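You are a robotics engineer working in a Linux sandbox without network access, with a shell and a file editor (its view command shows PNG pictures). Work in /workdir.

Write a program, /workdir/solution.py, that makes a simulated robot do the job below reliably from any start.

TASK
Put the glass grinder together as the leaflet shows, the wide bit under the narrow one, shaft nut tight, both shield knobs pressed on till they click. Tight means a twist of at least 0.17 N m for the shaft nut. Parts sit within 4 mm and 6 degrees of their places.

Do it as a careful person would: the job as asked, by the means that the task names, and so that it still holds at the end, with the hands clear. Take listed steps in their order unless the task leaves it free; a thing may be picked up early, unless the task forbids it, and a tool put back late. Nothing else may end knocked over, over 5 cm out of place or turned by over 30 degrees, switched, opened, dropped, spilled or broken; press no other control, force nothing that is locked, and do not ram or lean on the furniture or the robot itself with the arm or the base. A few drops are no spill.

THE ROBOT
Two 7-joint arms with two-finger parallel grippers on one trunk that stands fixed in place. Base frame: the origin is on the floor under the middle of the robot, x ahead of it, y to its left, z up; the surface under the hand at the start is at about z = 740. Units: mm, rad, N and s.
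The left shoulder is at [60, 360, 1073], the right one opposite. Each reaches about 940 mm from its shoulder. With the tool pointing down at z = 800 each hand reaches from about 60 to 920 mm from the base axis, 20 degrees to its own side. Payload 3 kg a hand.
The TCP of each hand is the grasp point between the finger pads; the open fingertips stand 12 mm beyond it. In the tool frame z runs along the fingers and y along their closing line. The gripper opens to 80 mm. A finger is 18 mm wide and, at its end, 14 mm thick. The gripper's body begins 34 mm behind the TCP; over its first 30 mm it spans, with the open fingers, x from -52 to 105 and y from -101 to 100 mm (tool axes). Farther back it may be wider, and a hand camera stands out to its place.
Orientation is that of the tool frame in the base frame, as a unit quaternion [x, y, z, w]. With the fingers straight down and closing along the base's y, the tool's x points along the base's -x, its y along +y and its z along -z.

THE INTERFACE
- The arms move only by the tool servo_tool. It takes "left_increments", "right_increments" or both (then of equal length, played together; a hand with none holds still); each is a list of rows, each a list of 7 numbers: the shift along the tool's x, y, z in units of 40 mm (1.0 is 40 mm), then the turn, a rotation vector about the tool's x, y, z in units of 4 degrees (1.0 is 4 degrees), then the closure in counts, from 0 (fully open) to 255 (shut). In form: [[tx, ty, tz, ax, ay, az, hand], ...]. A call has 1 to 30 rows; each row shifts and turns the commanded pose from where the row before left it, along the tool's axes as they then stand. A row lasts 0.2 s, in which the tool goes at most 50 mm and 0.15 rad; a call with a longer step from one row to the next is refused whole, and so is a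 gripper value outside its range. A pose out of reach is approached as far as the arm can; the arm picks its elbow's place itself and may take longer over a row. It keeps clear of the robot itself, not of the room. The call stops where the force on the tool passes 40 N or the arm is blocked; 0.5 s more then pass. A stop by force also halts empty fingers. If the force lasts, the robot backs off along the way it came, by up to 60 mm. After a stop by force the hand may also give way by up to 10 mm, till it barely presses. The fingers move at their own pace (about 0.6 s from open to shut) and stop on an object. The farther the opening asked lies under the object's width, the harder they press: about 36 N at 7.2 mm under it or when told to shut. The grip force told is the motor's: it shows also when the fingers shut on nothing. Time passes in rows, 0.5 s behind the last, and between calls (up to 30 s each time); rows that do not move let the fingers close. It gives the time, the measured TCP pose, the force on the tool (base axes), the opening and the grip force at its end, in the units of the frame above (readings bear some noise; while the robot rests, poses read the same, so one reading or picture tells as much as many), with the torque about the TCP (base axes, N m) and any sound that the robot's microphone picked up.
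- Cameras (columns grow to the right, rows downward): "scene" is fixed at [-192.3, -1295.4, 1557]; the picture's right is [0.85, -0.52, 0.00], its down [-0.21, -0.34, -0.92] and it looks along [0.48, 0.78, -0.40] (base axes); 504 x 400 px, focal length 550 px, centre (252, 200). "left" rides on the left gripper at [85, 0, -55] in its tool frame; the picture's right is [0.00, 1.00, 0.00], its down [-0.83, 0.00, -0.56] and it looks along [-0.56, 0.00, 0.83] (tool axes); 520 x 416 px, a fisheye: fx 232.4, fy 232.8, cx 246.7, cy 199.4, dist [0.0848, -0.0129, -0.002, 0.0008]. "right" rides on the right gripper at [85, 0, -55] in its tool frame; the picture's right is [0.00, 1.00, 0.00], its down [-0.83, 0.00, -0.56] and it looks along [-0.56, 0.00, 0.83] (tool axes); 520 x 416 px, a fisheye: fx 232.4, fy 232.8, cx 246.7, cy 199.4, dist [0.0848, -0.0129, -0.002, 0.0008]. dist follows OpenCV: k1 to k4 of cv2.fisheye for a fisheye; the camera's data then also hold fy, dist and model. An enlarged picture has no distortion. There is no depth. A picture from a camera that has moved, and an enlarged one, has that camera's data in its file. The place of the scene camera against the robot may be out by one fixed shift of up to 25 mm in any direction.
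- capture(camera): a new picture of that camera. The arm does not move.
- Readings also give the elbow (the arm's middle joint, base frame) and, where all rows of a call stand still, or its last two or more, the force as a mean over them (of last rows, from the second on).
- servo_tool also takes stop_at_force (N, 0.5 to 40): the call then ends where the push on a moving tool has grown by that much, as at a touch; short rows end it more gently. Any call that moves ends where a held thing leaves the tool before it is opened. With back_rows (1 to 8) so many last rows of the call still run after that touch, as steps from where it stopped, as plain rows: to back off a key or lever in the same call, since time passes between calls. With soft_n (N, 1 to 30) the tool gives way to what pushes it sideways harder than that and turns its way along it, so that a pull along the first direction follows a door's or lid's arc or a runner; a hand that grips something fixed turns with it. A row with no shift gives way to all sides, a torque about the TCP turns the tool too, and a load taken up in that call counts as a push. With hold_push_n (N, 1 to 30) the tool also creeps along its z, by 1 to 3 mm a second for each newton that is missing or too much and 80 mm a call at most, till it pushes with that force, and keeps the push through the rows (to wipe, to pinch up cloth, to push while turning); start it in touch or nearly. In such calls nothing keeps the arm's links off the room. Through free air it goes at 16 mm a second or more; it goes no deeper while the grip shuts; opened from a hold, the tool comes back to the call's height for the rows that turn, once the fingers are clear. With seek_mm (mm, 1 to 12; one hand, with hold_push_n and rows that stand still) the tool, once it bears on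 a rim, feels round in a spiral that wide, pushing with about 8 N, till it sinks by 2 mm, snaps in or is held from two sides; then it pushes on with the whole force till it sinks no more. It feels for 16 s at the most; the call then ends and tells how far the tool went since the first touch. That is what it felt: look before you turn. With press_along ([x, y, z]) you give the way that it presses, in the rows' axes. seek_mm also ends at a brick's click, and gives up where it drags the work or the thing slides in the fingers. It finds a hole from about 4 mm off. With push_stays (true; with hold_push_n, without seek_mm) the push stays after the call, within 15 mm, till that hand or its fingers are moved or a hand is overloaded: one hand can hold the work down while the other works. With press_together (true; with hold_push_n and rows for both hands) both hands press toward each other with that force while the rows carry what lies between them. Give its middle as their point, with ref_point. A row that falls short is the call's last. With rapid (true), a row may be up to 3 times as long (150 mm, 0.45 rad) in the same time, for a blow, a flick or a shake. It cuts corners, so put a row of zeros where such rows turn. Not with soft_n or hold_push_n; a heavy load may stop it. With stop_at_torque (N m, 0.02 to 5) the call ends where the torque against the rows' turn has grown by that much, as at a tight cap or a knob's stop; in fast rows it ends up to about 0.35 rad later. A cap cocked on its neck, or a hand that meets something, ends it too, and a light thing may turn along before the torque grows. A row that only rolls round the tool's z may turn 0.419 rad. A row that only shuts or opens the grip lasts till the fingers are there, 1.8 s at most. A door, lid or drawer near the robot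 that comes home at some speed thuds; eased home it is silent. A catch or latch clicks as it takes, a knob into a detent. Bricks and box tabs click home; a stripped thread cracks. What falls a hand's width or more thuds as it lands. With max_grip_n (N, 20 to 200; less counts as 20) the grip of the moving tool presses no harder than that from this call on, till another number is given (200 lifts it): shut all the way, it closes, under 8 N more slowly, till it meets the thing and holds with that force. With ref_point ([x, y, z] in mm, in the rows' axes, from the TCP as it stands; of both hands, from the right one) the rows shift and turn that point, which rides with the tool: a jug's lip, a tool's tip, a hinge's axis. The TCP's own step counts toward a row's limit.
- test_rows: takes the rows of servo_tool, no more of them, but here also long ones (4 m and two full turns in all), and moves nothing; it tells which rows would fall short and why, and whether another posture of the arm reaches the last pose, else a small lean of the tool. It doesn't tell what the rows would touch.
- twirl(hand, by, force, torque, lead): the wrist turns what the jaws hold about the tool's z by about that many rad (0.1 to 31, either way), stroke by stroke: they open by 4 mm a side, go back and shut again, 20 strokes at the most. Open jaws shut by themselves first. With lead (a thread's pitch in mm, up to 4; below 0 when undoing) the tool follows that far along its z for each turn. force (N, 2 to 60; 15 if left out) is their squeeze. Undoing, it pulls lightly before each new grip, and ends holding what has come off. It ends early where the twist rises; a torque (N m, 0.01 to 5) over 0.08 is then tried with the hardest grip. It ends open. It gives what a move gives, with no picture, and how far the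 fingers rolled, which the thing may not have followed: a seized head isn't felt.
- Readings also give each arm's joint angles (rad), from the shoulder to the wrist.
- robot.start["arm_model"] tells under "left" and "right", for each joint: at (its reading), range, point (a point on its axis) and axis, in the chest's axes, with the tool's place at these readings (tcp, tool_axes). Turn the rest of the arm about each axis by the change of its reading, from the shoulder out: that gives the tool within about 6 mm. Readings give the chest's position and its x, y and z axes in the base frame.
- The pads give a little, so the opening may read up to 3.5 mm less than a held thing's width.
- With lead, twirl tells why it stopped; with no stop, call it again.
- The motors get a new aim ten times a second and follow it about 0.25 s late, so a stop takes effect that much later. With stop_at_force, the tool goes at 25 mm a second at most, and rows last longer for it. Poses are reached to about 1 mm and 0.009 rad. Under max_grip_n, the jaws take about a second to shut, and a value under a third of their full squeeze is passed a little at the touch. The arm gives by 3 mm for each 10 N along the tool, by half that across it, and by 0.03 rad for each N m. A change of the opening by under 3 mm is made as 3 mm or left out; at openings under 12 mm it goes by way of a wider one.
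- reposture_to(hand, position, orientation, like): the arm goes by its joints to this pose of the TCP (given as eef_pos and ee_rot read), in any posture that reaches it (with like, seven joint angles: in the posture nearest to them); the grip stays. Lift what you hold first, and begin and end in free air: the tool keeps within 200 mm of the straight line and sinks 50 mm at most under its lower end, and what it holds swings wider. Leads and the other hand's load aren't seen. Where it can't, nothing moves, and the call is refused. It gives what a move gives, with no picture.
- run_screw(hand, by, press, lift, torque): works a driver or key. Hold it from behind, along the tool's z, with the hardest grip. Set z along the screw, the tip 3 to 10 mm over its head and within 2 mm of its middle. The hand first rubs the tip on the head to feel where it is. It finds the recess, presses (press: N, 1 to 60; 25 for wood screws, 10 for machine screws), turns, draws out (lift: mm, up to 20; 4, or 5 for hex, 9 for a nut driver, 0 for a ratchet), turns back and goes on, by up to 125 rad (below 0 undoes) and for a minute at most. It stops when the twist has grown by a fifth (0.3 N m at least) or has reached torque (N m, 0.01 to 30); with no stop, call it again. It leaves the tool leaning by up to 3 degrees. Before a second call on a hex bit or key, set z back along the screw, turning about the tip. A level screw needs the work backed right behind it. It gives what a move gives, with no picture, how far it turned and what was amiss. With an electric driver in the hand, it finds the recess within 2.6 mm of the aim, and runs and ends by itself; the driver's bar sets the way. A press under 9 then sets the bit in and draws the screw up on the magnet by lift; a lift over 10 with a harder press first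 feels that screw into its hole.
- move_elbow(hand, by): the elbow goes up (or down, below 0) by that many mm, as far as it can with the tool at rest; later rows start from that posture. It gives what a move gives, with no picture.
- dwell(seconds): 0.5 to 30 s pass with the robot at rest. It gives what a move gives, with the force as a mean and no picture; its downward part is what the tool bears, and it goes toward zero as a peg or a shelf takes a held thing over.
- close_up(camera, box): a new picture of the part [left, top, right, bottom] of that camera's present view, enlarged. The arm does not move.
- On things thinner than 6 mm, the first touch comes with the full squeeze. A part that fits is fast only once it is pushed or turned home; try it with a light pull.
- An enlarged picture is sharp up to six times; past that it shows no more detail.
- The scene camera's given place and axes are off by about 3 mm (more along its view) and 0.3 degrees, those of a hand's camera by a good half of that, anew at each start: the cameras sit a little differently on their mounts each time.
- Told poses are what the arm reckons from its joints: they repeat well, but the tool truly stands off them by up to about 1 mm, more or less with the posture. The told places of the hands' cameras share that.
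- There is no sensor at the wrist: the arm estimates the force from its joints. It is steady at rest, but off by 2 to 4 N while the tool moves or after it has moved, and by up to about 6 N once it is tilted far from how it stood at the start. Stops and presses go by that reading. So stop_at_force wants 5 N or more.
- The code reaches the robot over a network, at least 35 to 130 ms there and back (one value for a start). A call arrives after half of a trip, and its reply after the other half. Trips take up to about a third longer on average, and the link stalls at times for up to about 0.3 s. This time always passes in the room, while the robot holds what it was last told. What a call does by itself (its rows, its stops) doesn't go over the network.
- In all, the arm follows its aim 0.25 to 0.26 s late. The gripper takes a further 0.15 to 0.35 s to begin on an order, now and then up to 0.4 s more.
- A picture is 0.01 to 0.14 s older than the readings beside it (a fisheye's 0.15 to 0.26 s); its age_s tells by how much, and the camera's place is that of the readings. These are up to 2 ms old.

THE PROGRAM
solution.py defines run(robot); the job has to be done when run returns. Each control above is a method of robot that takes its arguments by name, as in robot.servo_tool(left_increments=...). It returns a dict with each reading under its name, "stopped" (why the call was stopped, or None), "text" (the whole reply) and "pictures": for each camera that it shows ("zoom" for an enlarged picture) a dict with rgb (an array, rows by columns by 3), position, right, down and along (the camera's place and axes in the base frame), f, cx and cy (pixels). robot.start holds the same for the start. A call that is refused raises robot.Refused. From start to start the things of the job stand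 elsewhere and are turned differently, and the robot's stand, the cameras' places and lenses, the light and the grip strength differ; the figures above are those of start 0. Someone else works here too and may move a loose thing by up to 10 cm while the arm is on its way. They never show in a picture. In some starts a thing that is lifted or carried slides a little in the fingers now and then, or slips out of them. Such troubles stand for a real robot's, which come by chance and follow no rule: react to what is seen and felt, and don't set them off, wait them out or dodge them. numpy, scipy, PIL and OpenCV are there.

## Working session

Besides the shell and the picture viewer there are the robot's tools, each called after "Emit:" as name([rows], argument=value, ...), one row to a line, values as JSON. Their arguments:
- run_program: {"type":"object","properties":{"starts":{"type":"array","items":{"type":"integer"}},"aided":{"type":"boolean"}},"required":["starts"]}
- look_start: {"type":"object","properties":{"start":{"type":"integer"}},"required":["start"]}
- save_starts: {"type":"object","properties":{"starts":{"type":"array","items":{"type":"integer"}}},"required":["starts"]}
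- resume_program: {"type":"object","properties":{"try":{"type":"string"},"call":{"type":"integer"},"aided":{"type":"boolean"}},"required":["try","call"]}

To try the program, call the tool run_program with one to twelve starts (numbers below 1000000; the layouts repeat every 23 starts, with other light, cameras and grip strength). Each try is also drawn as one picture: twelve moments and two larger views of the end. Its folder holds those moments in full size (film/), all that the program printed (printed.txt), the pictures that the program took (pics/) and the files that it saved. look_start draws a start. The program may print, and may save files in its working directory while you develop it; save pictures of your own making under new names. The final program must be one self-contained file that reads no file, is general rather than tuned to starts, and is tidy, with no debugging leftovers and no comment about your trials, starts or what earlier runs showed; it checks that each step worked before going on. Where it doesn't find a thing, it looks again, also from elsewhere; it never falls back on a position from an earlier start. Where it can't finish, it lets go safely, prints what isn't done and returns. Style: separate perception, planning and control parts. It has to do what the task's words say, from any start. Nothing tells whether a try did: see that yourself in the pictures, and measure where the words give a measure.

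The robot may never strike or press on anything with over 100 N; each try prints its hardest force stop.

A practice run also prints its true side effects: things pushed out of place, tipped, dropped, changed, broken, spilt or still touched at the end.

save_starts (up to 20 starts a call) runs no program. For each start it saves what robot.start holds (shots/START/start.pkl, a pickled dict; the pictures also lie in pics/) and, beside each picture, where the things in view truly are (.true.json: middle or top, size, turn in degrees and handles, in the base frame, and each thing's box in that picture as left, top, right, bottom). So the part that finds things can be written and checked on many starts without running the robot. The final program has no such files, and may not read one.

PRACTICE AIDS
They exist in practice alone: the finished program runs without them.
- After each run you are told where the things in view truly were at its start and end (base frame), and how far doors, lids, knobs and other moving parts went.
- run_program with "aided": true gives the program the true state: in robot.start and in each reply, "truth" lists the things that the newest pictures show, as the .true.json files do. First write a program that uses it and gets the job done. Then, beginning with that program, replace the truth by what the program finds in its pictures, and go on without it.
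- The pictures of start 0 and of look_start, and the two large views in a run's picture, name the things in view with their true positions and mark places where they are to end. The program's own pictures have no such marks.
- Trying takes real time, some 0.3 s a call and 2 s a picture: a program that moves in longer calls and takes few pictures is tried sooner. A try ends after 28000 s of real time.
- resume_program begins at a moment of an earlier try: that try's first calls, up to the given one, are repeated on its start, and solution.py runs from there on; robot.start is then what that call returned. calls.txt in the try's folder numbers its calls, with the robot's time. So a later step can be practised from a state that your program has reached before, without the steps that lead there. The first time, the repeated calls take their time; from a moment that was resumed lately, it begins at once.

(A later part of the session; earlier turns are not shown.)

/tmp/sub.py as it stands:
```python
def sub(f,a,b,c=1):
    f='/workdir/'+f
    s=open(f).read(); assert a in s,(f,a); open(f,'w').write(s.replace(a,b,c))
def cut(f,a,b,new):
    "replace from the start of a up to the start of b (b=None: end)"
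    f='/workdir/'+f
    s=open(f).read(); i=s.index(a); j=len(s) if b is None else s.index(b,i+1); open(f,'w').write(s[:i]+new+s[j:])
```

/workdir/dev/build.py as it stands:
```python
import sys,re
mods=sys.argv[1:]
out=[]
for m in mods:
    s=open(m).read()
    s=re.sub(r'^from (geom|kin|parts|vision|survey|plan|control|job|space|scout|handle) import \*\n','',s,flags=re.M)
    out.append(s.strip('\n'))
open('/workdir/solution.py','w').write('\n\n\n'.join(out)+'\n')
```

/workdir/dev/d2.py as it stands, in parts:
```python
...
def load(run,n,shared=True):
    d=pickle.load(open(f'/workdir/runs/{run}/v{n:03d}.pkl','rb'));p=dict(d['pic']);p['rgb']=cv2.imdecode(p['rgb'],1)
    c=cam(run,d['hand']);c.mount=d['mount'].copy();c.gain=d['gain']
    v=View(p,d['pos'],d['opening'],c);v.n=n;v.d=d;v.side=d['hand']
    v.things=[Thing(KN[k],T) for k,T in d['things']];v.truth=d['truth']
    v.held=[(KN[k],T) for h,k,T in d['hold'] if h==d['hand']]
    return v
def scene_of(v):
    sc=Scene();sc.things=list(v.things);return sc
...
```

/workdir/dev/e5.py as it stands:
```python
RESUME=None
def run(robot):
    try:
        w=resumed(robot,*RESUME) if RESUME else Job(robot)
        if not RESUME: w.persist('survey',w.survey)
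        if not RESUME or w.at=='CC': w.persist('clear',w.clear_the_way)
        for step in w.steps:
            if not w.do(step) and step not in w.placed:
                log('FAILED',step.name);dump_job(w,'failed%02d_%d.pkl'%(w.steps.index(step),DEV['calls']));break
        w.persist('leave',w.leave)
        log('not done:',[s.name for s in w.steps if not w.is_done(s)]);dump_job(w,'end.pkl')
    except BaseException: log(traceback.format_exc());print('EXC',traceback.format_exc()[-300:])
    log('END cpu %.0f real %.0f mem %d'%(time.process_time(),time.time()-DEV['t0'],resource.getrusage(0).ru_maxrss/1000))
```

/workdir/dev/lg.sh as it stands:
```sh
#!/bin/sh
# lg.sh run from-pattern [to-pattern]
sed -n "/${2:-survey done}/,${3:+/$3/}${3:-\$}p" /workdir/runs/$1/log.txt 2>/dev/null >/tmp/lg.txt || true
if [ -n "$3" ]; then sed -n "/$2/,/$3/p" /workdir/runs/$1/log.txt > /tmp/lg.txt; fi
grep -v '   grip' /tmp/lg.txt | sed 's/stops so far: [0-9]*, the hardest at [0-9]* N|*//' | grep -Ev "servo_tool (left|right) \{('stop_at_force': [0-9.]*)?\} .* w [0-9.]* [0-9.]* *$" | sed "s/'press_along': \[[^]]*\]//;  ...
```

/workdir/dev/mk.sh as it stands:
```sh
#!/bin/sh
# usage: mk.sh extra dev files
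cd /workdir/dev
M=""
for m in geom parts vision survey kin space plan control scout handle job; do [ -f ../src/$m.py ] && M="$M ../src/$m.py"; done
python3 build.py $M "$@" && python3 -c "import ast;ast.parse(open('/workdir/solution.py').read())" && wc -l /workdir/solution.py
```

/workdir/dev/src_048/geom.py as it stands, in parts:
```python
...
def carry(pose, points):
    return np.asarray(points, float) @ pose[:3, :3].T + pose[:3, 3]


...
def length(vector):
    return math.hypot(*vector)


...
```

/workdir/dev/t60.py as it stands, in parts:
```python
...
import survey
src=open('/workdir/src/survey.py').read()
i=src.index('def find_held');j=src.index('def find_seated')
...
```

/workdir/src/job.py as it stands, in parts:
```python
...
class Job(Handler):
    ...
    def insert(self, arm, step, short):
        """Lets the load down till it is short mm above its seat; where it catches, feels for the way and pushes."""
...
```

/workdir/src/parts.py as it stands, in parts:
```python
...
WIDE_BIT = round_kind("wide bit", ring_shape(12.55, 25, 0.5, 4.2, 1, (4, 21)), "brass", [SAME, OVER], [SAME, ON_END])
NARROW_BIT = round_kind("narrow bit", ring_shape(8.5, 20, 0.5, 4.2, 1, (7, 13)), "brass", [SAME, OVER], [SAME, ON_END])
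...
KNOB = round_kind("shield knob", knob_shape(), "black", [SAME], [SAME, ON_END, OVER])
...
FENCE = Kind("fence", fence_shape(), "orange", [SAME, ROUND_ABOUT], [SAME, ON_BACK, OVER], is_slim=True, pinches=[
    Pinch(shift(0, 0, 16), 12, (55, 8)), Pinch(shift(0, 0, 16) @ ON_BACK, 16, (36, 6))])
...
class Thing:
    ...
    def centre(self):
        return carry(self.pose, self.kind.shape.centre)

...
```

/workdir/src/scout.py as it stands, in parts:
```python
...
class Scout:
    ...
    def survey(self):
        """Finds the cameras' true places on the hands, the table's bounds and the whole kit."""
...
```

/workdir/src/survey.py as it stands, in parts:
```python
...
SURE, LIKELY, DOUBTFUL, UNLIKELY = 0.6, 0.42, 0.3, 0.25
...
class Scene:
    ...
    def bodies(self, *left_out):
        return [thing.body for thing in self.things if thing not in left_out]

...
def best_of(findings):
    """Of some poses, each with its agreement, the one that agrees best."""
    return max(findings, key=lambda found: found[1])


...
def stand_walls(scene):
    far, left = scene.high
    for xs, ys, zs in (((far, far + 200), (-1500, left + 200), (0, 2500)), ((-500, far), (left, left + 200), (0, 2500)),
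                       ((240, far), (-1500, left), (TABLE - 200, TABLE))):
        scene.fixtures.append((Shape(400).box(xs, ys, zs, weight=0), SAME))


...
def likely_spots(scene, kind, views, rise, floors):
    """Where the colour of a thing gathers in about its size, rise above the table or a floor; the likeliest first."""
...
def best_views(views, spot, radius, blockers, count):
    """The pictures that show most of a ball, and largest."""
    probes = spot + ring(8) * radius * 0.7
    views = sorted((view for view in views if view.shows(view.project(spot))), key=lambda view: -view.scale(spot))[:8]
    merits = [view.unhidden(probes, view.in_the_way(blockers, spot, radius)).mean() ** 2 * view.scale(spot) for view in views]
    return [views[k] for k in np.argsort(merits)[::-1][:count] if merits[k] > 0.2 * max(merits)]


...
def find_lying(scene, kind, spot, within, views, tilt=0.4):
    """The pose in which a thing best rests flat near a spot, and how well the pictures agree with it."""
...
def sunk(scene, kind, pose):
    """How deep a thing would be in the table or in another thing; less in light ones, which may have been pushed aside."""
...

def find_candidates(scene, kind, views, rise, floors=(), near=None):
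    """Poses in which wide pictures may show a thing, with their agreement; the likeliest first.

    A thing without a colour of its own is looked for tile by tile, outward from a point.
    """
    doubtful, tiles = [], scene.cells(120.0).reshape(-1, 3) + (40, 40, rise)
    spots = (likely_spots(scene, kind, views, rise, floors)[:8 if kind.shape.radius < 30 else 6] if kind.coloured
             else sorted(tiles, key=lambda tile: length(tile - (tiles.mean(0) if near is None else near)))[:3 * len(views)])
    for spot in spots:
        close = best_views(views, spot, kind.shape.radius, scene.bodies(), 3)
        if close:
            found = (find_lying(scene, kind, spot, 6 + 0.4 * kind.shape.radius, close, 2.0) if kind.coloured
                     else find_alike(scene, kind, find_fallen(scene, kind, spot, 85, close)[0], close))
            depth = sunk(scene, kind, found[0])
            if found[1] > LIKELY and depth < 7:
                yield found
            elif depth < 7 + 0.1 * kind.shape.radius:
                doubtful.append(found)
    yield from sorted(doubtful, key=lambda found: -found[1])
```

```bash
cd /workdir/dev; W=170 ./lg.sh 056_start219 'FINDS THREAD' | grep "route\|THREAD\|twirl\|done\|examine" | tail -22 | cut -c1-190;  W=160 ./lg.sh 054_start220 '===== wide bit' '===== narrow bit' | grep -v "group\|refit\|held" | head -60
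```

```text
[121 c574 t933] twirl left {'hand': 'left', 'by': 31, 'force': 15, 'torque': 0.25, 'lead': 1.25} [679.1, 292.8, 899.0] F [-1.4, 0.6, 0.4] w 37.8 0.0 fingers rolled: 19.54
[121 c575 t994] twirl left {'hand': 'left', 'by': 31, 'force': 15, 'torque': 0.25, 'lead': 1.25} [678.0, 293.4, 900.1] F [-2.6, 0.8, -1.8] w 37.8 0.1 fingers rolled: 15.7
[121 c576 t1056] twirl left {'hand': 'left', 'by': 31, 'force': 15, 'torque': 0.25, 'lead': 1.25} [678.5, 292.3, 900.5] F [-4.4, 0.5, 1.4] w 37.6 0.1 fingers rolled: 15.7
[121 c577 t1118] twirl left {'hand': 'left', 'by': 31, 'force': 15, 'torque': 0.25, 'lead': 1.25} [678.2, 293.5, 901.1] F [-2.7, 1.3, -1.6] w 37.4 0.0 fingers rolled: 15.
[121 c578 t1195] twirl left {'hand': 'left', 'by': 31, 'force': 15, 'torque': 0.25, 'lead': 1.25} [678.7, 292.9, 899.4] F [-2.3, 0.7, 2.8] w 35.3 0.1 fingers rolled: 14.0
[124 c601 t1225] FINDS THREAD False (0.4741980753092627, np.float64(0.40662112317897936))
[124 c602 t1228] route shaft nut [679. 294. 925.] None
[124 c602 t1228] route shaft nut [679. 294. 925.] None
[126 c613 t1247] examine shaft nut [378.4 5.5 745.6] yaw -13.3 tilt 180.0 score 0.80 0.3s
[126 c613 t1247] route shaft nut [378. 6. 746.] ('13.0', 'right', '[377. 7. 757.] yaw 137 lean 45', 'rest [382. -6. 758.] yaw 100 lean 32') 0.6s
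[128 c632 t1277] route shaft nut [379. 5. 792.] ('9.6', 'right', '[378. 6. 804.] yaw 136 lean 45', 'rest [382. -6. 758.] yaw 100 lean 26')
[131 c655 t1311] examine shaft nut [381. -0.2 751.8] yaw 97.2 tilt 89.9 score 0.82 0.3s
[131 c655 t1311] route shaft nut [381. -0. 752.] ('5.5', 'left', '[380. 4. 759.] yaw -80 lean 15', 'rest [377. 3. 759.] yaw -140 lean 43') 1.6s
[133 c676 t1343] route shaft nut [380. 1. 799.] ('4.5', 'left', '[379. 5. 806.] yaw -80 lean 15', 'rest [377. 3. 759.] yaw -140 lean 42')
[136 c699 t1376] examine shaft nut [378.4 3.2 745.7] yaw 14.8 tilt 0.1 score 0.85 0.3s
[136 c699 t1376] route shaft nut [378. 3. 746.] ('0.9', 'left', '[378. 3. 754.] yaw -30 lean 0', 'direct [679. 293. 893.] yaw -3 lean 0') 0.3s
[138 c717 t1394] route shaft nut [378. 4. 794.] ('0.0', 'left', '[378. 3. 802.] yaw -30 lean 1', 'direct [679. 293. 893.] yaw 12 lean 1')
[141 c733 t1411] FINDS THREAD True (0.2861405434894152, np.float64(11.473514817103819))
[141 c734 t1475] twirl left {'hand': 'left', 'by': 31, 'force': 15, 'torque': 0.25, 'lead': 1.25} [678.7, 293.4, 901.7] F [-3.5, 1.3, -1.2] w 38.6 0.2 fingers rolled: 19.
[141 c735 t1535] twirl left {'hand': 'left', 'by': 31, 'force': 15, 'torque': 0.25, 'lead': 1.25} [679.1, 293.4, 899.9] F [-3.0, 1.2, -0.5] w 35.5 0.0 fingers rolled: 15.
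[141 c736 t1579] twirl left {'hand': 'left', 'by': 31, 'force': 15, 'torque': 0.25, 'lead': 1.25} [679.3, 293.2, 899.5] F [-3.8, -0.1, 0.5] w 35.5 0.1 fingers rolled: 6.3
[143 c744 t1590] done True
[101 c447 t751] ===== wide bit state04_447.pkl cpu 59 real 537
[101 c447 t751] route wide bit [649. -324. 753.] ('3.0', 'right', '[650. -325. 768.] yaw -75 lean 30', 'direct [648. 80. 860.] yaw -180 lean 30') 2.3s
[102 c453 t767] near wide bit [649.3 -323.9 754. ] yaw -1.3 tilt 0.2 err [0.3 0.1 2. ] d [0.1 0. 0.9 -0. -0. -1. ] s 0.80 [101]
[103 c467 t784] route wide bit [649. -323. 801.] ('0.9', 'right', '[649. -325. 816.] yaw -76 lean 30', 'direct [648. 80. 861.] yaw -180 lean 30')
[103 c470 t789] MISHAP the wide bit is not in the fingers
[105 c478 t803] examine wide bit [648.1 -310.2 764.9] yaw 97.6 tilt 89.8 err [128.1 82.8 12.9] score 0.11 1.4s
[107 c484 t813] examine wide bit [756.5 -306. 835.8] yaw -23.0 tilt 148.3 err [236.5 87. 83.8] score 0.22 1.7s
[114 c508 t857] examine wide bit [850.3 -333.5 763. ] yaw -111.6 tilt 86.9 err [330.3 59.5 11. ] score 0.06 1.8s
[117 c519 t881] examine wide bit [876.9 -339.4 774.7] yaw 69.4 tilt 89.1 err [356.9 53.6 22.7] score 0.25 3.8s
[120 c529 t905] examine wide bit [869.7 -258.5 766.3] yaw -109.6 tilt 90.1 err [349.7 134.5 14.3] score 0.18 3.9s
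[122 c535 t921] examine wide bit [853.5 -262. 768. ] yaw -117.0 tilt 84.3 err [333.5 131. 16. ] score 0.24 1.7s
[122 c535 t921] NOT FOUND wide bit
[143 c606 t1036] examine wide bit [851.9 -323.6 815.5] yaw 71.1 tilt 87.4 err [331.9 69.4 63.5] score 0.30 3.6s
[145 c613 t1051] examine wide bit [878. -229. 761.] yaw 52.0 tilt 90.0 err [358. 164. 9.] score 0.09 1.7s
[148 c627 t1082] examine wide bit [857. -301.1 766.1] yaw -106.7 tilt 90.0 err [337. 91.9 14.1] score 0.25 3.9s
[150 c633 t1092] examine wide bit [792.2 -288. 765. ] yaw -111.4 tilt 90.0 err [272.2 105. 13. ] score 0.24 1.9s
[150 c633 t1092] NOT FOUND wide bit
[156 c652 t1119] MISHAP the right arm does not reach there
[165 c684 t1174] MISHAP the left arm does not reach there
[169 c699 t1208] examine wide bit [829.6 -327.5 762.2] yaw -112.6 tilt 84.7 err [309.6 65.5 10.2] score 0.12 3.9s
[171 c707 t1225] examine wide bit [897.8 -234.5 763.5] yaw -108.0 tilt 90.1 err [377.8 158.5 11.5] score 0.00 1.6s
[174 c721 t1257] examine wide bit [849.3 -292.1 764.6] yaw -108.3 tilt 90.0 err [329.3 100.9 12.6] score 0.19 4.0s
[176 c729 t1273] examine wide bit [873.8 -227.6 761.2] yaw 72.9 tilt 92.5 err [353.8 165.4 9.2] score 0.24 1.6s
[176 c729 t1273] NOT FOUND wide bit
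[176 c729 t1273] MISHAP the wide bit is nowhere to be seen
[178 c736 t1286] examine wide bit [679.1 -305.8 765.8] yaw 0.5 tilt 101.2 err [159.1 87.2 13.8] score 0.21 1.5s
[182 c750 t1311] examine wide bit [776.7 -287.3 760.6] yaw 99.1 tilt 65.5 err [256.7 105.7 8.6] score 0.19 4.4s
[189 c773 t1360] examine wide bit [864.3 -223.7 766.1] yaw -107.0 tilt 90.2 err [344.3 169.3 14.1] score 0.00 1.7s
[192 c784 t1383] examine wide bit [872.2 -314.6 751.7] yaw 64.6 tilt 90.0 err [352.2 78.4 -0.3] score 0.15 3.8s
[195 c795 t1413] examine wide bit [858.7 -249.2 780.5] yaw -26.7 tilt 89.2 err [338.7 143.8 28.5] score 0.22 3.9s
[197 c802 t1430] examine wide bit [863. -338.4 765.3] yaw -100.6 tilt 90.0 err [343. 54.6 13.3] score 0.00 1.7s
[197 c802 t1430] NOT FOUND wide bit
[217 c875 t1554] examine wide bit [849.9 -332.8 762.5] yaw -105.8 tilt 90.1 err [329.9 60.2 10.5] score 0.10 1.6s
[219 c883 t1570] examine wide bit [890. -231. 762.5] yaw -22.6 tilt 89.9 err [370. 162. 10.5] score 0.12 1.7s
[222 c894 t1591] examine wide bit [520.1 -392.7 752.5] yaw 112.6 tilt 89.7 err [0.1 0.3 0.5] score 0.54 3.1s
[225 c910 t1627] examine wide bit [845.7 -297.3 766.3] yaw 68.6 tilt 90.0 err [325.7 95.7 14.3] score 0.33 4.2s
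[225 c910 t1627] route wide bit [520. -393. 753.] ('5.4', 'right', '[525. -405. 758.] yaw 111 lean 30', 'direct [644. 80. 859.] yaw -180 lean 60') 1.2s
[226 c916 t1643] near wide bit [520.4 -394. 752.4] yaw 110.5 tilt 89.8 err [0.4 -1. 0.4] d [0.3 -1.4 -0.1 -0. -0. 0. ] s 0.74 [225]
[226 c930 t1660] MISHAP the wide bit is not in the fingers
[228 c937 t1671] examine wide bit [518.8 -408.1 752.6] yaw 110.3 tilt 90.0 err [-0.2 -0.1 0.6] score 0.71 0.3s
[228 c937 t1671] route wide bit [519. -408. 753.] ('5.1', 'right', '[524. -421. 758.] yaw 113 lean 30', 'direct [644. 80. 859.] yaw -180 lean 60') 0.8s
[229 c941 t1679] near wide bit [519.2 -409.1 752.5] yaw 111.5 tilt 89.9 err [0.2 -1.1 0.5] d [0.4 -1. -0.1 0.1 0. -0.3] s 0.79 [228]
[230 c955 t1695] route wide bit [519. -409. 799.] ('2.3', 'right', '[524. -422. 806.] yaw 113 lean 30', 'direct [644. 80. 859.] yaw -180 lean 60')
[233 c966 t1714] MISHAP the wide bit has slid in the fingers
[233 c967 t1716] route wide bit [651. 80. 949.] ('1.3', 'right', '[643. 80. 964.] yaw -180 lean 61', 'direct [644. 80. 862.] yaw -180 lean 52')
[236 c983 t1732] right f7.0 [644.4, 81.3, 919.2] F [-2.6, -2.3, 4.4] w 23.0 38.1 stop 3: force
[236 c983 t1732] lowered, left 57.6
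[236 c984 t1738] right {push: 12.0, , 'seek_mm': 3} [646.2, 80.7, 907.4] F [-2.3, -1.3, 2.1] w 23.0 38.2 went: [2.1, -0.6, -11.7]|stop 2: sank
[236 c985 t1748] right {push: 12.0, , 'seek_mm': 3} [644.6, 80.1, 861.7] F [-3.2, -0.3, 5.0] w 23.0 37.7 went: [-1.4, -0.6, -45.6]|stop 2: sank
[238 c993 t1761] SEATED [0.2 0.2] s 0.80 TRUE off [-0. 0. 0.] tilt 179 [236, 237]
[238 c993 t1761] ===== narrow bit state05_993.pkl cpu 138 real 1188
```

```bash
cd /workdir/dev; cat > t61.py <<'E'
from d2 import *
import time
def test(run,ns,kind,true):
    vs=[load(run,n) for n in ns];sc=scene_of(vs[0]);d=pickle.load(open(f'/workdir/runs/{run}/scene.pkl','rb'));sc.high=d['high'];stand_walls(sc)
    floors=[t for t in sc.things if t.kind.bears]
    rise=min(np.ptp(kind.shape.bounds,axis=0))*0.5
    sp=likely_spots(sc,kind,vs,rise,floors)
    print(len(sp),[(k,s.round().tolist()) for k,s in enumerate(sp) if length(s[:2]-true)<25], sp[:10,:2].round().astype(int).tolist())
    t=time.process_time()
    print([(carry(p,kind.shape.centre)[:2].round().tolist(),round(s,2)) for p,s in itertools.islice(find_candidates(sc,kind,vs,rise,floors),5)],time.process_time()-t)
    return vs
if __name__=='__main__':
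    test('054_start220',range(107,112),WIDE_BIT,(520,-393))
    test('054_start220',range(122,140),WIDE_BIT,(520,-393))
    test('054_start220',range(150,166),WIDE_BIT,(520,-393))
E
python3 t61.py; python3 d2.py 054_start220 3 -420 107 108 122 123 220 221
```

```text
19 [(0, [513.0, -374.0, 752.0])] [[513, -374], [838, -256], [849, -298], [863, -262], [874, -304], [776, -298], [852, -214], [856, -343], [898, -336], [681, -262]]
[([860.0, -337.0], np.float64(0.4)), ([864.0, -318.0], np.float64(0.37)), ([855.0, -255.0], np.float64(0.32)), ([853.0, -252.0], np.float64(0.25)), ([789.0, -312.0], np.float64(0.21))] 1.036165177
13 [(0, [513.0, -378.0, 752.0])] [[513, -378], [860, -259], [870, -217], [842, -301], [838, -252], [790, -287], [856, -343], [800, -242], [678, -262], [678, -214]]
[([860.0, -338.0], np.float64(0.42)), ([875.0, -226.0], np.float64(0.29)), ([856.0, -307.0], np.float64(0.21)), ([799.0, -281.0], np.float64(0.21)), ([853.0, -252.0], np.float64(0.2))] 1.1661307159999998
21 [(0, [510.0, -374.0, 752.0])] [[510, -374], [849, -301], [856, -214], [884, -224], [870, -259], [838, -252], [860, -343], [776, -312], [810, -203], [790, -280]]
[([860.0, -338.0], np.float64(0.34)), ([894.0, -233.0], np.float64(0.26)), ([863.0, -303.0], np.float64(0.23)), ([863.0, -222.0], np.float64(0.21)), ([862.0, -264.0], np.float64(0.19))] 0.9973911689999997
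```

View /tmp/m.png

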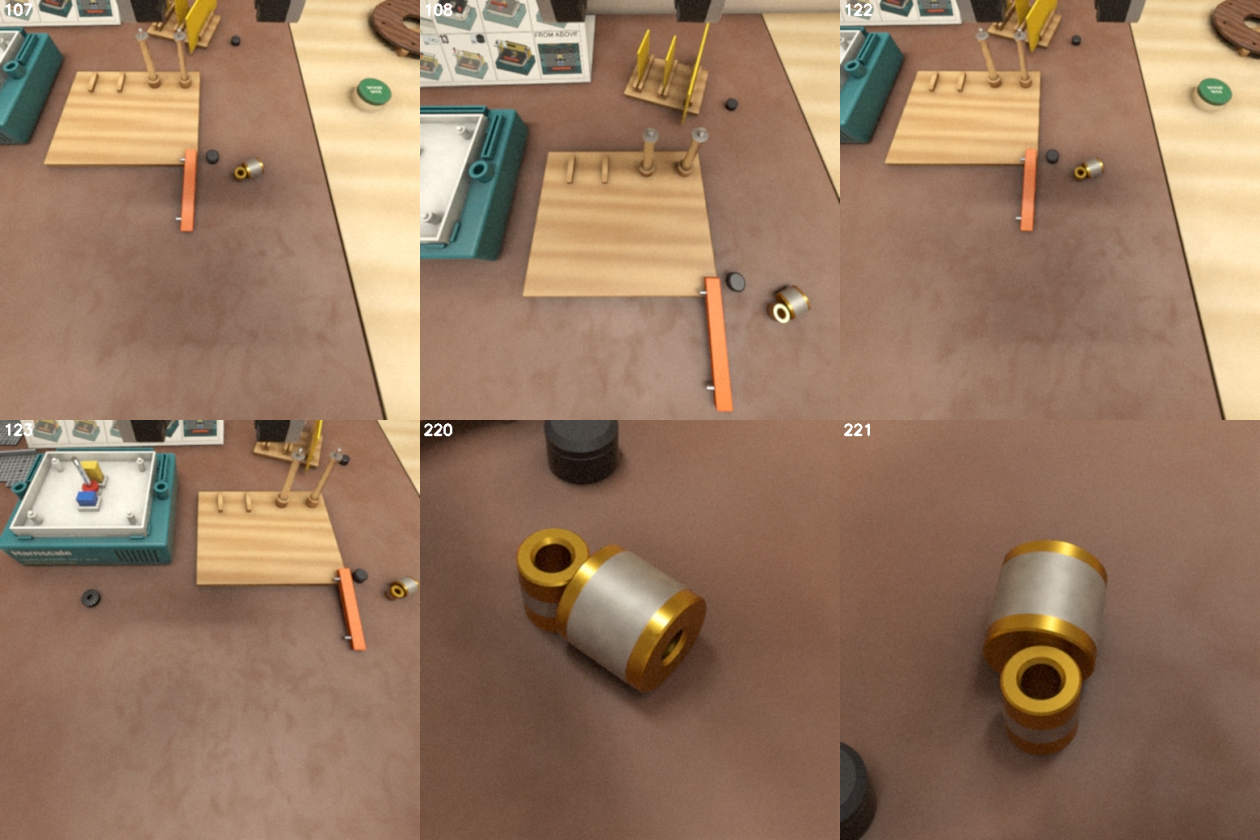

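```bash
cd /workdir; cat > /tmp/ed.py <<'E'
from sub import *
sub('src/survey.py','''def find_candidates(''','''def find_by_spot(scene, kind, spot, views):
    """The pose of a thing whose colour shows at a spot, perhaps along with a neighbour's; and how well the pictures agree."""
    within = 6 + 0.4 * kind.shape.radius
    found = find_lying(scene, kind, spot, within, views, 2.0)
    if found[1] > LIKELY or not kind.can_be_set_down:
        return found
    return best_of([found, find_lying(scene, kind, spot, within + 12, views, 2.0)])


def find_candidates(''')
sub('src/survey.py','''(find_lying(scene, kind, spot, 6 + 0.4 * kind.shape.radius, close, 2.0) if kind.coloured''','''(find_by_spot(scene, kind, spot, close) if kind.coloured''')
E
PYTHONPATH=/tmp python3 /tmp/ed.py; cd dev; python3 t61.py
```

```text
19 [(0, [513.0, -374.0, 752.0])] [[513, -374], [838, -256], [849, -298], [863, -262], [874, -304], [776, -298], [852, -214], [856, -343], [898, -336], [681, -262]]
[([859.0, -337.0], np.float64(0.4)), ([864.0, -318.0], np.float64(0.37)), ([855.0, -255.0], np.float64(0.32)), ([858.0, -277.0], np.float64(0.27)), ([857.0, -276.0], np.float64(0.25))] 1.761043974
13 [(0, [513.0, -378.0, 752.0])] [[513, -378], [860, -259], [870, -217], [842, -301], [838, -252], [790, -287], [856, -343], [800, -242], [678, -262], [678, -214]]
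[([860.0, -338.0], np.float64(0.42)), ([886.0, -230.0], np.float64(0.35)), ([812.0, -263.0], np.float64(0.23)), ([856.0, -307.0], np.float64(0.21)), ([799.0, -281.0], np.float64(0.21))] 1.8280335650000001
21 [(0, [510.0, -374.0, 752.0])] [[510, -374], [849, -301], [856, -214], [884, -224], [870, -259], [838, -252], [860, -343], [776, -312], [810, -203], [790, -280]]
[([860.0, -338.0], np.float64(0.34)), ([894.0, -233.0], np.float64(0.26)), ([892.0, -241.0], np.float64(0.24)), ([863.0, -303.0], np.float64(0.23)), ([863.0, -222.0], np.float64(0.21))] 1.719957097
```

```bash
cd /workdir/dev; cat > /tmp/q.py <<'E'
import sys;sys.path.insert(0,'/workdir/dev')
from d2 import *
run='054_start220';kind=WIDE_BIT
for ns in (range(107,112),range(122,140),range(150,166)):
    vs=[load(run,n) for n in ns];sc=scene_of(vs[0])
    print([(t.kind.name,t.centre.round().tolist()) for t in sc.things if t.kind in (NARROW_BIT,KNOB,FENCE)],[ (t['name'],t['centre']) for t in vs[0].truth if 'bit' in t['name']])
    spot=np.array([513,-376,752.]);close=best_views(vs,spot,kind.shape.radius,sc.bodies(),3)
    for w in (13,25):
        p,s=find_lying(sc,kind,spot,w,close,2.0);print([v.n for v in close],w,carry(p,kind.shape.centre).round(),round(s,2),sunk(sc,kind,p))
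E
python3 /tmp/q.py
```

```text
[('fence', [490.0, -296.0, 755.0]), ('narrow bit', [574.0, -362.0, 751.0]), ('shield knob', [539.0, -333.0, 749.0]), ('shield knob', [794.0, -382.0, 748.0])] [('wide grinding bit', [520.0, -393.0, 752.0]), ('narrow grinding bit', [510.0, -373.0, 750.0])]
[108, 111, 107] 13 [ 507. -375.  751.] 0.12 2.1201216738498943
[108, 111, 107] 25 [ 522. -392.  754.] 0.23 -1.0
[('fence', [490.0, -296.0, 755.0]), ('narrow bit', [574.0, -362.0, 751.0]), ('shield knob', [539.0, -333.0, 749.0]), ('shield knob', [794.0, -382.0, 748.0])] [('wide grinding bit', [520.0, -393.0, 752.0]), ('narrow grinding bit', [510.0, -373.0, 750.0])]
[125, 130, 122] 13 [ 507. -375.  751.] 0.12 2.0277242646188824
[125, 130, 122] 25 [ 523. -392.  754.] 0.19 -1.0
[('fence', [490.0, -296.0, 755.0]), ('narrow bit', [574.0, -362.0, 751.0]), ('shield knob', [539.0, -333.0, 749.0]), ('shield knob', [794.0, -382.0, 748.0])] [('wide grinding bit', [520.0, -393.0, 752.0]), ('narrow grinding bit', [510.0, -373.0, 750.0])]
[150, 157, 156] 13 [ 512. -377.  751.] 0.12 1.2593995760357757
[150, 157, 156] 25 [ 521. -394.  751.] 0.16 2.1316227553510316
```

```bash
cd /workdir; cat > /tmp/ed.py <<'E'
from sub import *
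sub('src/survey.py','''    for spot in spots:
        close =''','''    for rank, spot in enumerate(spots, 1):
        close =''')
sub('src/survey.py','''                doubtful.append(found)
    yield from sorted(doubtful, key=lambda found: -found[1])''','''                doubtful.append((found[1] + 0.3 * bool(kind.coloured) / rank, found))
    yield from (found for _, found in sorted(doubtful, key=lambda pair: -pair[0]))''')
E
PYTHONPATH=/tmp python3 /tmp/ed.py; cd dev; python3 t61.py; grep -n "find_candidates" ../src/*.py | cut -c1-170; ls t*.py | tr '\n' ' '
```

```text
19 [(0, [513.0, -374.0, 752.0])] [[513, -374], [838, -256], [849, -298], [863, -262], [874, -304], [776, -298], [852, -214], [856, -343], [898, -336], [681, -262]]
[([523.0, -392.0], np.float64(0.17)), ([859.0, -337.0], np.float64(0.4)), ([864.0, -318.0], np.float64(0.37)), ([857.0, -276.0], np.float64(0.25)), ([855.0, -255.0], np.float64(0.32))] 1.7152792620000001
13 [(0, [513.0, -378.0, 752.0])] [[513, -378], [860, -259], [870, -217], [842, -301], [838, -252], [790, -287], [856, -343], [800, -242], [678, -262], [678, -214]]
[([860.0, -338.0], np.float64(0.42)), ([523.0, -392.0], np.float64(0.19)), ([886.0, -230.0], np.float64(0.35)), ([873.0, -260.0], np.float64(0.17)), ([812.0, -263.0], np.float64(0.23))] 1.8597222050000002
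21 [(0, [510.0, -374.0, 752.0])] [[510, -374], [849, -301], [856, -214], [884, -224], [870, -259], [838, -252], [860, -343], [776, -312], [810, -203], [790, -280]]
[([521.0, -394.0], np.float64(0.16)), ([860.0, -338.0], np.float64(0.34)), ([863.0, -303.0], np.float64(0.23)), ([894.0, -233.0], np.float64(0.26)), ([863.0, -222.0], np.float64(0.21))] 1.717826788
../src/scout.py:109:        for pose, _ in itertools.islice(find_candidates(self.scene, kind, views, rise, floors, self.lost.get(kind)), 4):
../src/scout.py:120:        pose, score = next(find_candidates(self.scene, kind, views, rise), (None, 0.0))
../src/survey.py:380:def find_candidates(scene, kind, views, rise, floors=(), near=None):
t10.py t11.py t12.py t13.py t14.py t15.py t16.py t17.py t18.py t19.py t2.py t20.py t21.py t22.py t23.py t24.py t25.py t26.py t27.py t28.py t29.py t3.py t30.py t31.py t32.py t33.py t34.py t35.py t36.py t37.py t38.py t39.py t4.py t40.py t41.py t42.py t5.py t50.py t51.py t52.py t53.py t6.py t60.py t61.py t62.py t63.py t64.py t65.py t66.py t7.py t8.py t9.py t_kin.py tmap.py tri.py 
```

```bash
cd /workdir; sed -i 's/0.3 \* bool(kind.coloured) \/ rank/0.3 * kind.can_be_set_down \/ rank/' src/survey.py; cd dev; grep -n "40 N" ../runs/054_start221/log.txt ../runs/054_start215/log.txt | cut -c1-260; W=170 ./lg.sh 054_start221 '===== clear' '===== shaft seal' | grep -v "held\|refit" | head -40
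```

```text
../runs/054_start221/log.txt:71:[78 c308 t495]    servo_tool left {'hold_push_n': 28, 'press_along': [0.004798224656876956, -0.004118476163819387, 0.999980007397263], 'seek_mm': 3} [629.6, 191.7, 855.9] F [-0.2, -1.0, 0.2] w 21.3 37.0 the left tool went since 
../runs/054_start215/log.txt:73:[78 c372 t698]    servo_tool left {'stop_at_force': 38.0} [656.0, 147.9, 857.4] F [-2.7, 1.0, 0.0] w 7.8 33.2 stopped in row 5 (left hand): the force on the tool passed its limit at 40 N (the readings are from after the stop); t
../runs/054_start215/log.txt:125:[113 c562 t988]    servo_tool left {'hold_push_n': 28, 'press_along': [-0.7037280837773433, -0.0019387716311091707, 0.7104667657727776], 'seek_mm': 3} [653.5, 134.8, 838.3] F [0.2, 0.5, 1.8] w 21.6 31.3 the left tool went since
[59 c211 t334] ===== clear
[59 c211 t334] ===== water tray state00_211.pkl cpu 30 real 232
[59 c211 t334] route water tray [566. 460. 755.] ('0.7', 'left', '[642. 435. 762.] yaw -84 lean 15', 'direct [704. 158. 831.] yaw -89 lean 15') 1.5s
[60 c217 t362] near water tray [565.7 460.9 756.2] yaw 95.9 tilt 0.0 err [0.7 -0.1 1.2] d [-0. 0.8 0.8 -0.1 0.4 -0. ] s 0.80 [59]
[62 c232 t378] route water tray [566. 461. 802.] ('0.1', 'left', '[642. 435. 809.] yaw -84 lean 15', 'direct [704. 159. 832.] yaw -89 lean 15')
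[63 c236 t385] group housing d [0.7 0. 0. 0. -0. -0. ] err [1.3 -0.6 0. ] s 0.25 [62]
[63 c236 t385] MISHAP the housing is not where it was
[66 c249 t409] group housing d [-0. -0. 0. -0. 0. -0.] err [-0.6 0.5 0.3] s 0.55 [63, 64, 65]
[66 c249 t409] housing housing [624.4 191.5 815.3] yaw 90.6 tilt 0.1 err [-0.6 0.5 0.3] 
[66 c249 t409] route water tray [359. 456. 1086.] ('0.2', 'left', '[390. 528. 1102.] yaw 0 lean 0', 'direct [703. 160. 832.] yaw -89 lean 15')
[67 c257 t426] group housing d [-0.6 -0.1 0.1 -0. -0. 0. ] err [-1.2 0.4 0.1] s 0.27 [66]
[71 c264 t432] group housing d [1.3 -0.3 0.1 0. 0.1 -0. ] err [0.1 0.1 0.1] s 0.21 [66, 69, 70]
[71 c273 t443] lowered, left 1.0
[73 c280 t452] SEATED [0.5 0.6] s 0.68 TRUE off [-1. -1. 0.] tilt 0 [71, 72]
[73 c280 t452] ===== shaft seal state01_280.pkl cpu 34 real 319
```

```bash
cd /workdir/dev; sed -n 71p ../runs/054_start221/log.txt | cut -c200-520;  sed -n 125p ../runs/054_start215/log.txt | cut -c200-520; W=170 ./lg.sh 054_start221 '===== shaft seal' '===== filler' | grep -v "held\|refit\|group" | head -20;  W=170 ./lg.sh 054_start215 '===== clear' '===== water' | grep -v "held\|refit\|group\|examine" | head -40
```

```text
7.0 the left tool went since the first touch: [-2.1, 2.2, -49.7]|stopped in row 2 (left hand): the force on the tool passed its limit at 40 N (the readings are from after the stop); the commanded pose is now the measured one
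1.3 the left tool went since the first touch: [0.0, -0.1, -16.0]|stopped in row 2 (left hand): the force on the tool passed its limit at 40 N (the readings are from after the stop); the commanded pose is now the measured one
[73 c280 t452] ===== shaft seal state01_280.pkl cpu 34 real 319
[73 c280 t452] route shaft seal [427. -55. 744.] ('2.9', 'left', '[427. -55. 755.] yaw -79 lean 0', 'direct [630. 191. 865.] yaw -44 lean 0') 0.3s
[74 c284 t458] near shaft seal [428. -55.3 744.4] yaw -3.9 tilt 0.2 err [1. -0.3 0.4] d [1. -0.2 0.7 -0.1 -0.1 -0.1] s 0.88 [73]
[75 c295 t471] route shaft seal [428. -54. 792.] ('0.1', 'left', '[428. -55. 803.] yaw -79 lean 0', 'direct [631. 190. 865.] yaw -44 lean 0')
[78 c307 t485] left f7.0 [631.3, 189.6, 905.7] F [-0.1, 1.0, -0.1] w 17.4 34.4 stop 3: force
[78 c307 t485] lowered, left 41.8
[78 c308 t495] left {push: 28, , 'seek_mm': 3} [629.6, 191.7, 855.9] F [-0.2, -1.0, 0.2] w 21.3 37.0 went: [-2.1, 2.2, -49.7]|stop 2: the force on the tool passed its lim
[80 c315 t505] SEATED [0. 16.8] s 0.64 TRUE off [0. -0. 16.] tilt 4 [78, 79]
[80 c315 t505] regrip ('left', '[630. 189. 839.] yaw -104 lean 45') 4.6s
[81 c320 t516] near shaft seal [629.9 190.7 846. ] yaw 90.7 tilt 0.1 err [-0.1 -0.3 1. ] d [-0.5 -0.4 0.3 -0. 0. 0.1] s 0.74 [80]
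[81 c327 t525] left f7.0 [629.7, 188.4, 854.1] F [-0.6, 0.4, -0.2] w 22.6 34.1 stop 2: force
[81 c327 t525] lowered, left 15.2
[81 c328 t532] left {push: 28, , 'seek_mm': 3} [629.7, 188.6, 840.6] F [-3.1, 1.0, -0.6] w 22.6 34.6 went: [-0.1, 0.0, -13.3]|stop 2: sank
[81 c329 t534] left {push: 28, } [629.7, 188.5, 840.5] F [-11.8, 6.4, 27.6] w 22.6 34.4 
[83 c338 t549] SEATED [0.3 0.8] s 0.69 TRUE off [0. -0. 1.] tilt 0 [81, 82]
[83 c338 t549] ===== filler block state02_338.pkl cpu 40 real 395
[59 c209 t344] ===== clear
[59 c209 t344] route shaft seal [715. -6. 744.] None 4.5s
[59 c209 t344] route shaft seal [715. -6. 744.] None 3.9s
[59 c209 t344] room for shaft seal ('housing', array([17.8 , 24.15, 0. ]), []) 23.2s
[60 c217 t390] near housing [655.3 130.5 814.3] yaw -90.4 tilt 0.2 err [0.3 0.5 -0.7] d [0.5 0.1 -0.9 -0.1 -0.1 0. ] s 0.69 [59]
[63 c236 t423] housing housing [669.6 148.5 815.4] yaw -92.4 tilt 0.1 err [-0.4 0.5 0.4] 
[63 c236 t423] route shaft seal [715. -6. 744.] ('4.8', 'right', '[715. -6. 756.] yaw -97 lean 30', 'rest [381. 1. 759.] yaw 100 lean 12') 0.7s
[64 c245 t441] near shaft seal [714.4 -5.6 744.8] yaw 7.8 tilt 0.1 err [-0.6 1.4 0.8] d [-0.1 0.4 0.7 -0.2 0. -0.1] s 0.82 [63]
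[65 c259 t458] route shaft seal [714. -5. 791.] ('2.5', 'right', '[714. -6. 803.] yaw -97 lean 30', 'rest [380. 8. 759.] yaw -80 lean 13')
[66 c271 t475] lowered, left -1.5
[68 c282 t499] route wide bit [784. 41. 753.] None 5.3s
[68 c282 t499] route wide bit [784. 41. 753.] None 5.0s
[68 c282 t499] room for wide bit ('housing', array([-29.97, 1.27, 0. ]), []) 12.8s
[69 c290 t542] near housing [670. 148.5 814.4] yaw -92.4 tilt 0.2 err [-0. 0.5 -0.6] d [0.4 -0. -1. -0.1 -0.1 0.1] s 0.65 [68]
[72 c313 t579] housing housing [645.1 150.5 815.4] yaw -90.8 tilt 0.1 err [0.1 0.5 0.4] 
[72 c313 t579] route wide bit [784. 41. 753.] ('6.9', 'right', '[782. 37. 767.] yaw -47 lean 22', 'rest [380. -129. 767.] yaw 60 lean 15') 6.8s
[73 c322 t604] near wide bit [784. 41.2 754. ] yaw 10.6 tilt 0.0 err [-1. 1.2 2. ] d [-0.4 0.5 0.8 0. -0.1 0.1] s 0.87 [72]
[74 c333 t617] route wide bit [783. 42. 801.] ('2.3', 'right', '[781. 38. 815.] yaw -48 lean 22', 'rest [380. -131. 767.] yaw -100 lean 15')
[75 c345 t636] right f7.0 [379.2, -131.2, 767.6] F [-0.3, -0.3, -1.4] w 23.2 32.9 stop 7: force
[75 c345 t636] lowered, left 1.1
[78 c361 t684] near housing [645.3 150.4 814.8] yaw -90.7 tilt 0.1 err [0.3 0.4 -0.2] d [0.2 -0.1 -0.6 0. 0. 0.1] s 0.67 [77]
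[78 c372 t698] left f38.0 [656.0, 147.9, 857.4] F [-2.7, 1.0, 0.0] w 7.8 33.2 stop 5: the force on the tool passed its limit at 40 N (the readings are from after the stop
[81 c385 t721] housing housing [661.1 148.6 815.2] yaw -90.4 tilt 0.1 err [0.1 0.6 0.2] 
[82 c390 t730] near housing [661.3 148.6 814.3] yaw -90.4 tilt 0.1 err [0.3 0.6 -0.7] d [0.2 -0.1 -0.9 -0.1 -0. -0. ] s 0.75 [81]
[85 c413 t762] housing housing [664.9 148.2 815.3] yaw -90.4 tilt 0.2 err [-0.1 0.2 0.3] 
[87 c419 t770] near housing [665.4 148.6 814.6] yaw -90.4 tilt 0.2 err [0.4 0.6 -0.4] d [0.5 0.4 -0.8 -0. 0.1 -0.1] s 0.72 [85, 86]
[90 c438 t800] housing housing [658.3 137.6 814.9] yaw -89.3 tilt 0.1 err [0.3 0.6 -0.1] 
[92 c444 t807] near housing [658.4 137.1 814.6] yaw -89.4 tilt 0.2 err [0.4 0.1 -0.4] d [0.1 -0.5 -0.3 0.1 -0.1 -0.1] s 0.71 [90, 91]
[95 c463 t836] housing housing [657.9 136.9 815. ] yaw -89.3 tilt 0.1 err [-0.1 -0.1 0. ] 
[95 c463 t836] ===== water tray state00_463.pkl cpu 106 real 601
```

```bash
cd /workdir/dev; ./mk.sh >/dev/null; python3 und.py; ./mk.sh log.py e5.py
```

```text
unused globals []
unused methods []
unknown self attrs []
3419 /workdir/solution.py
```

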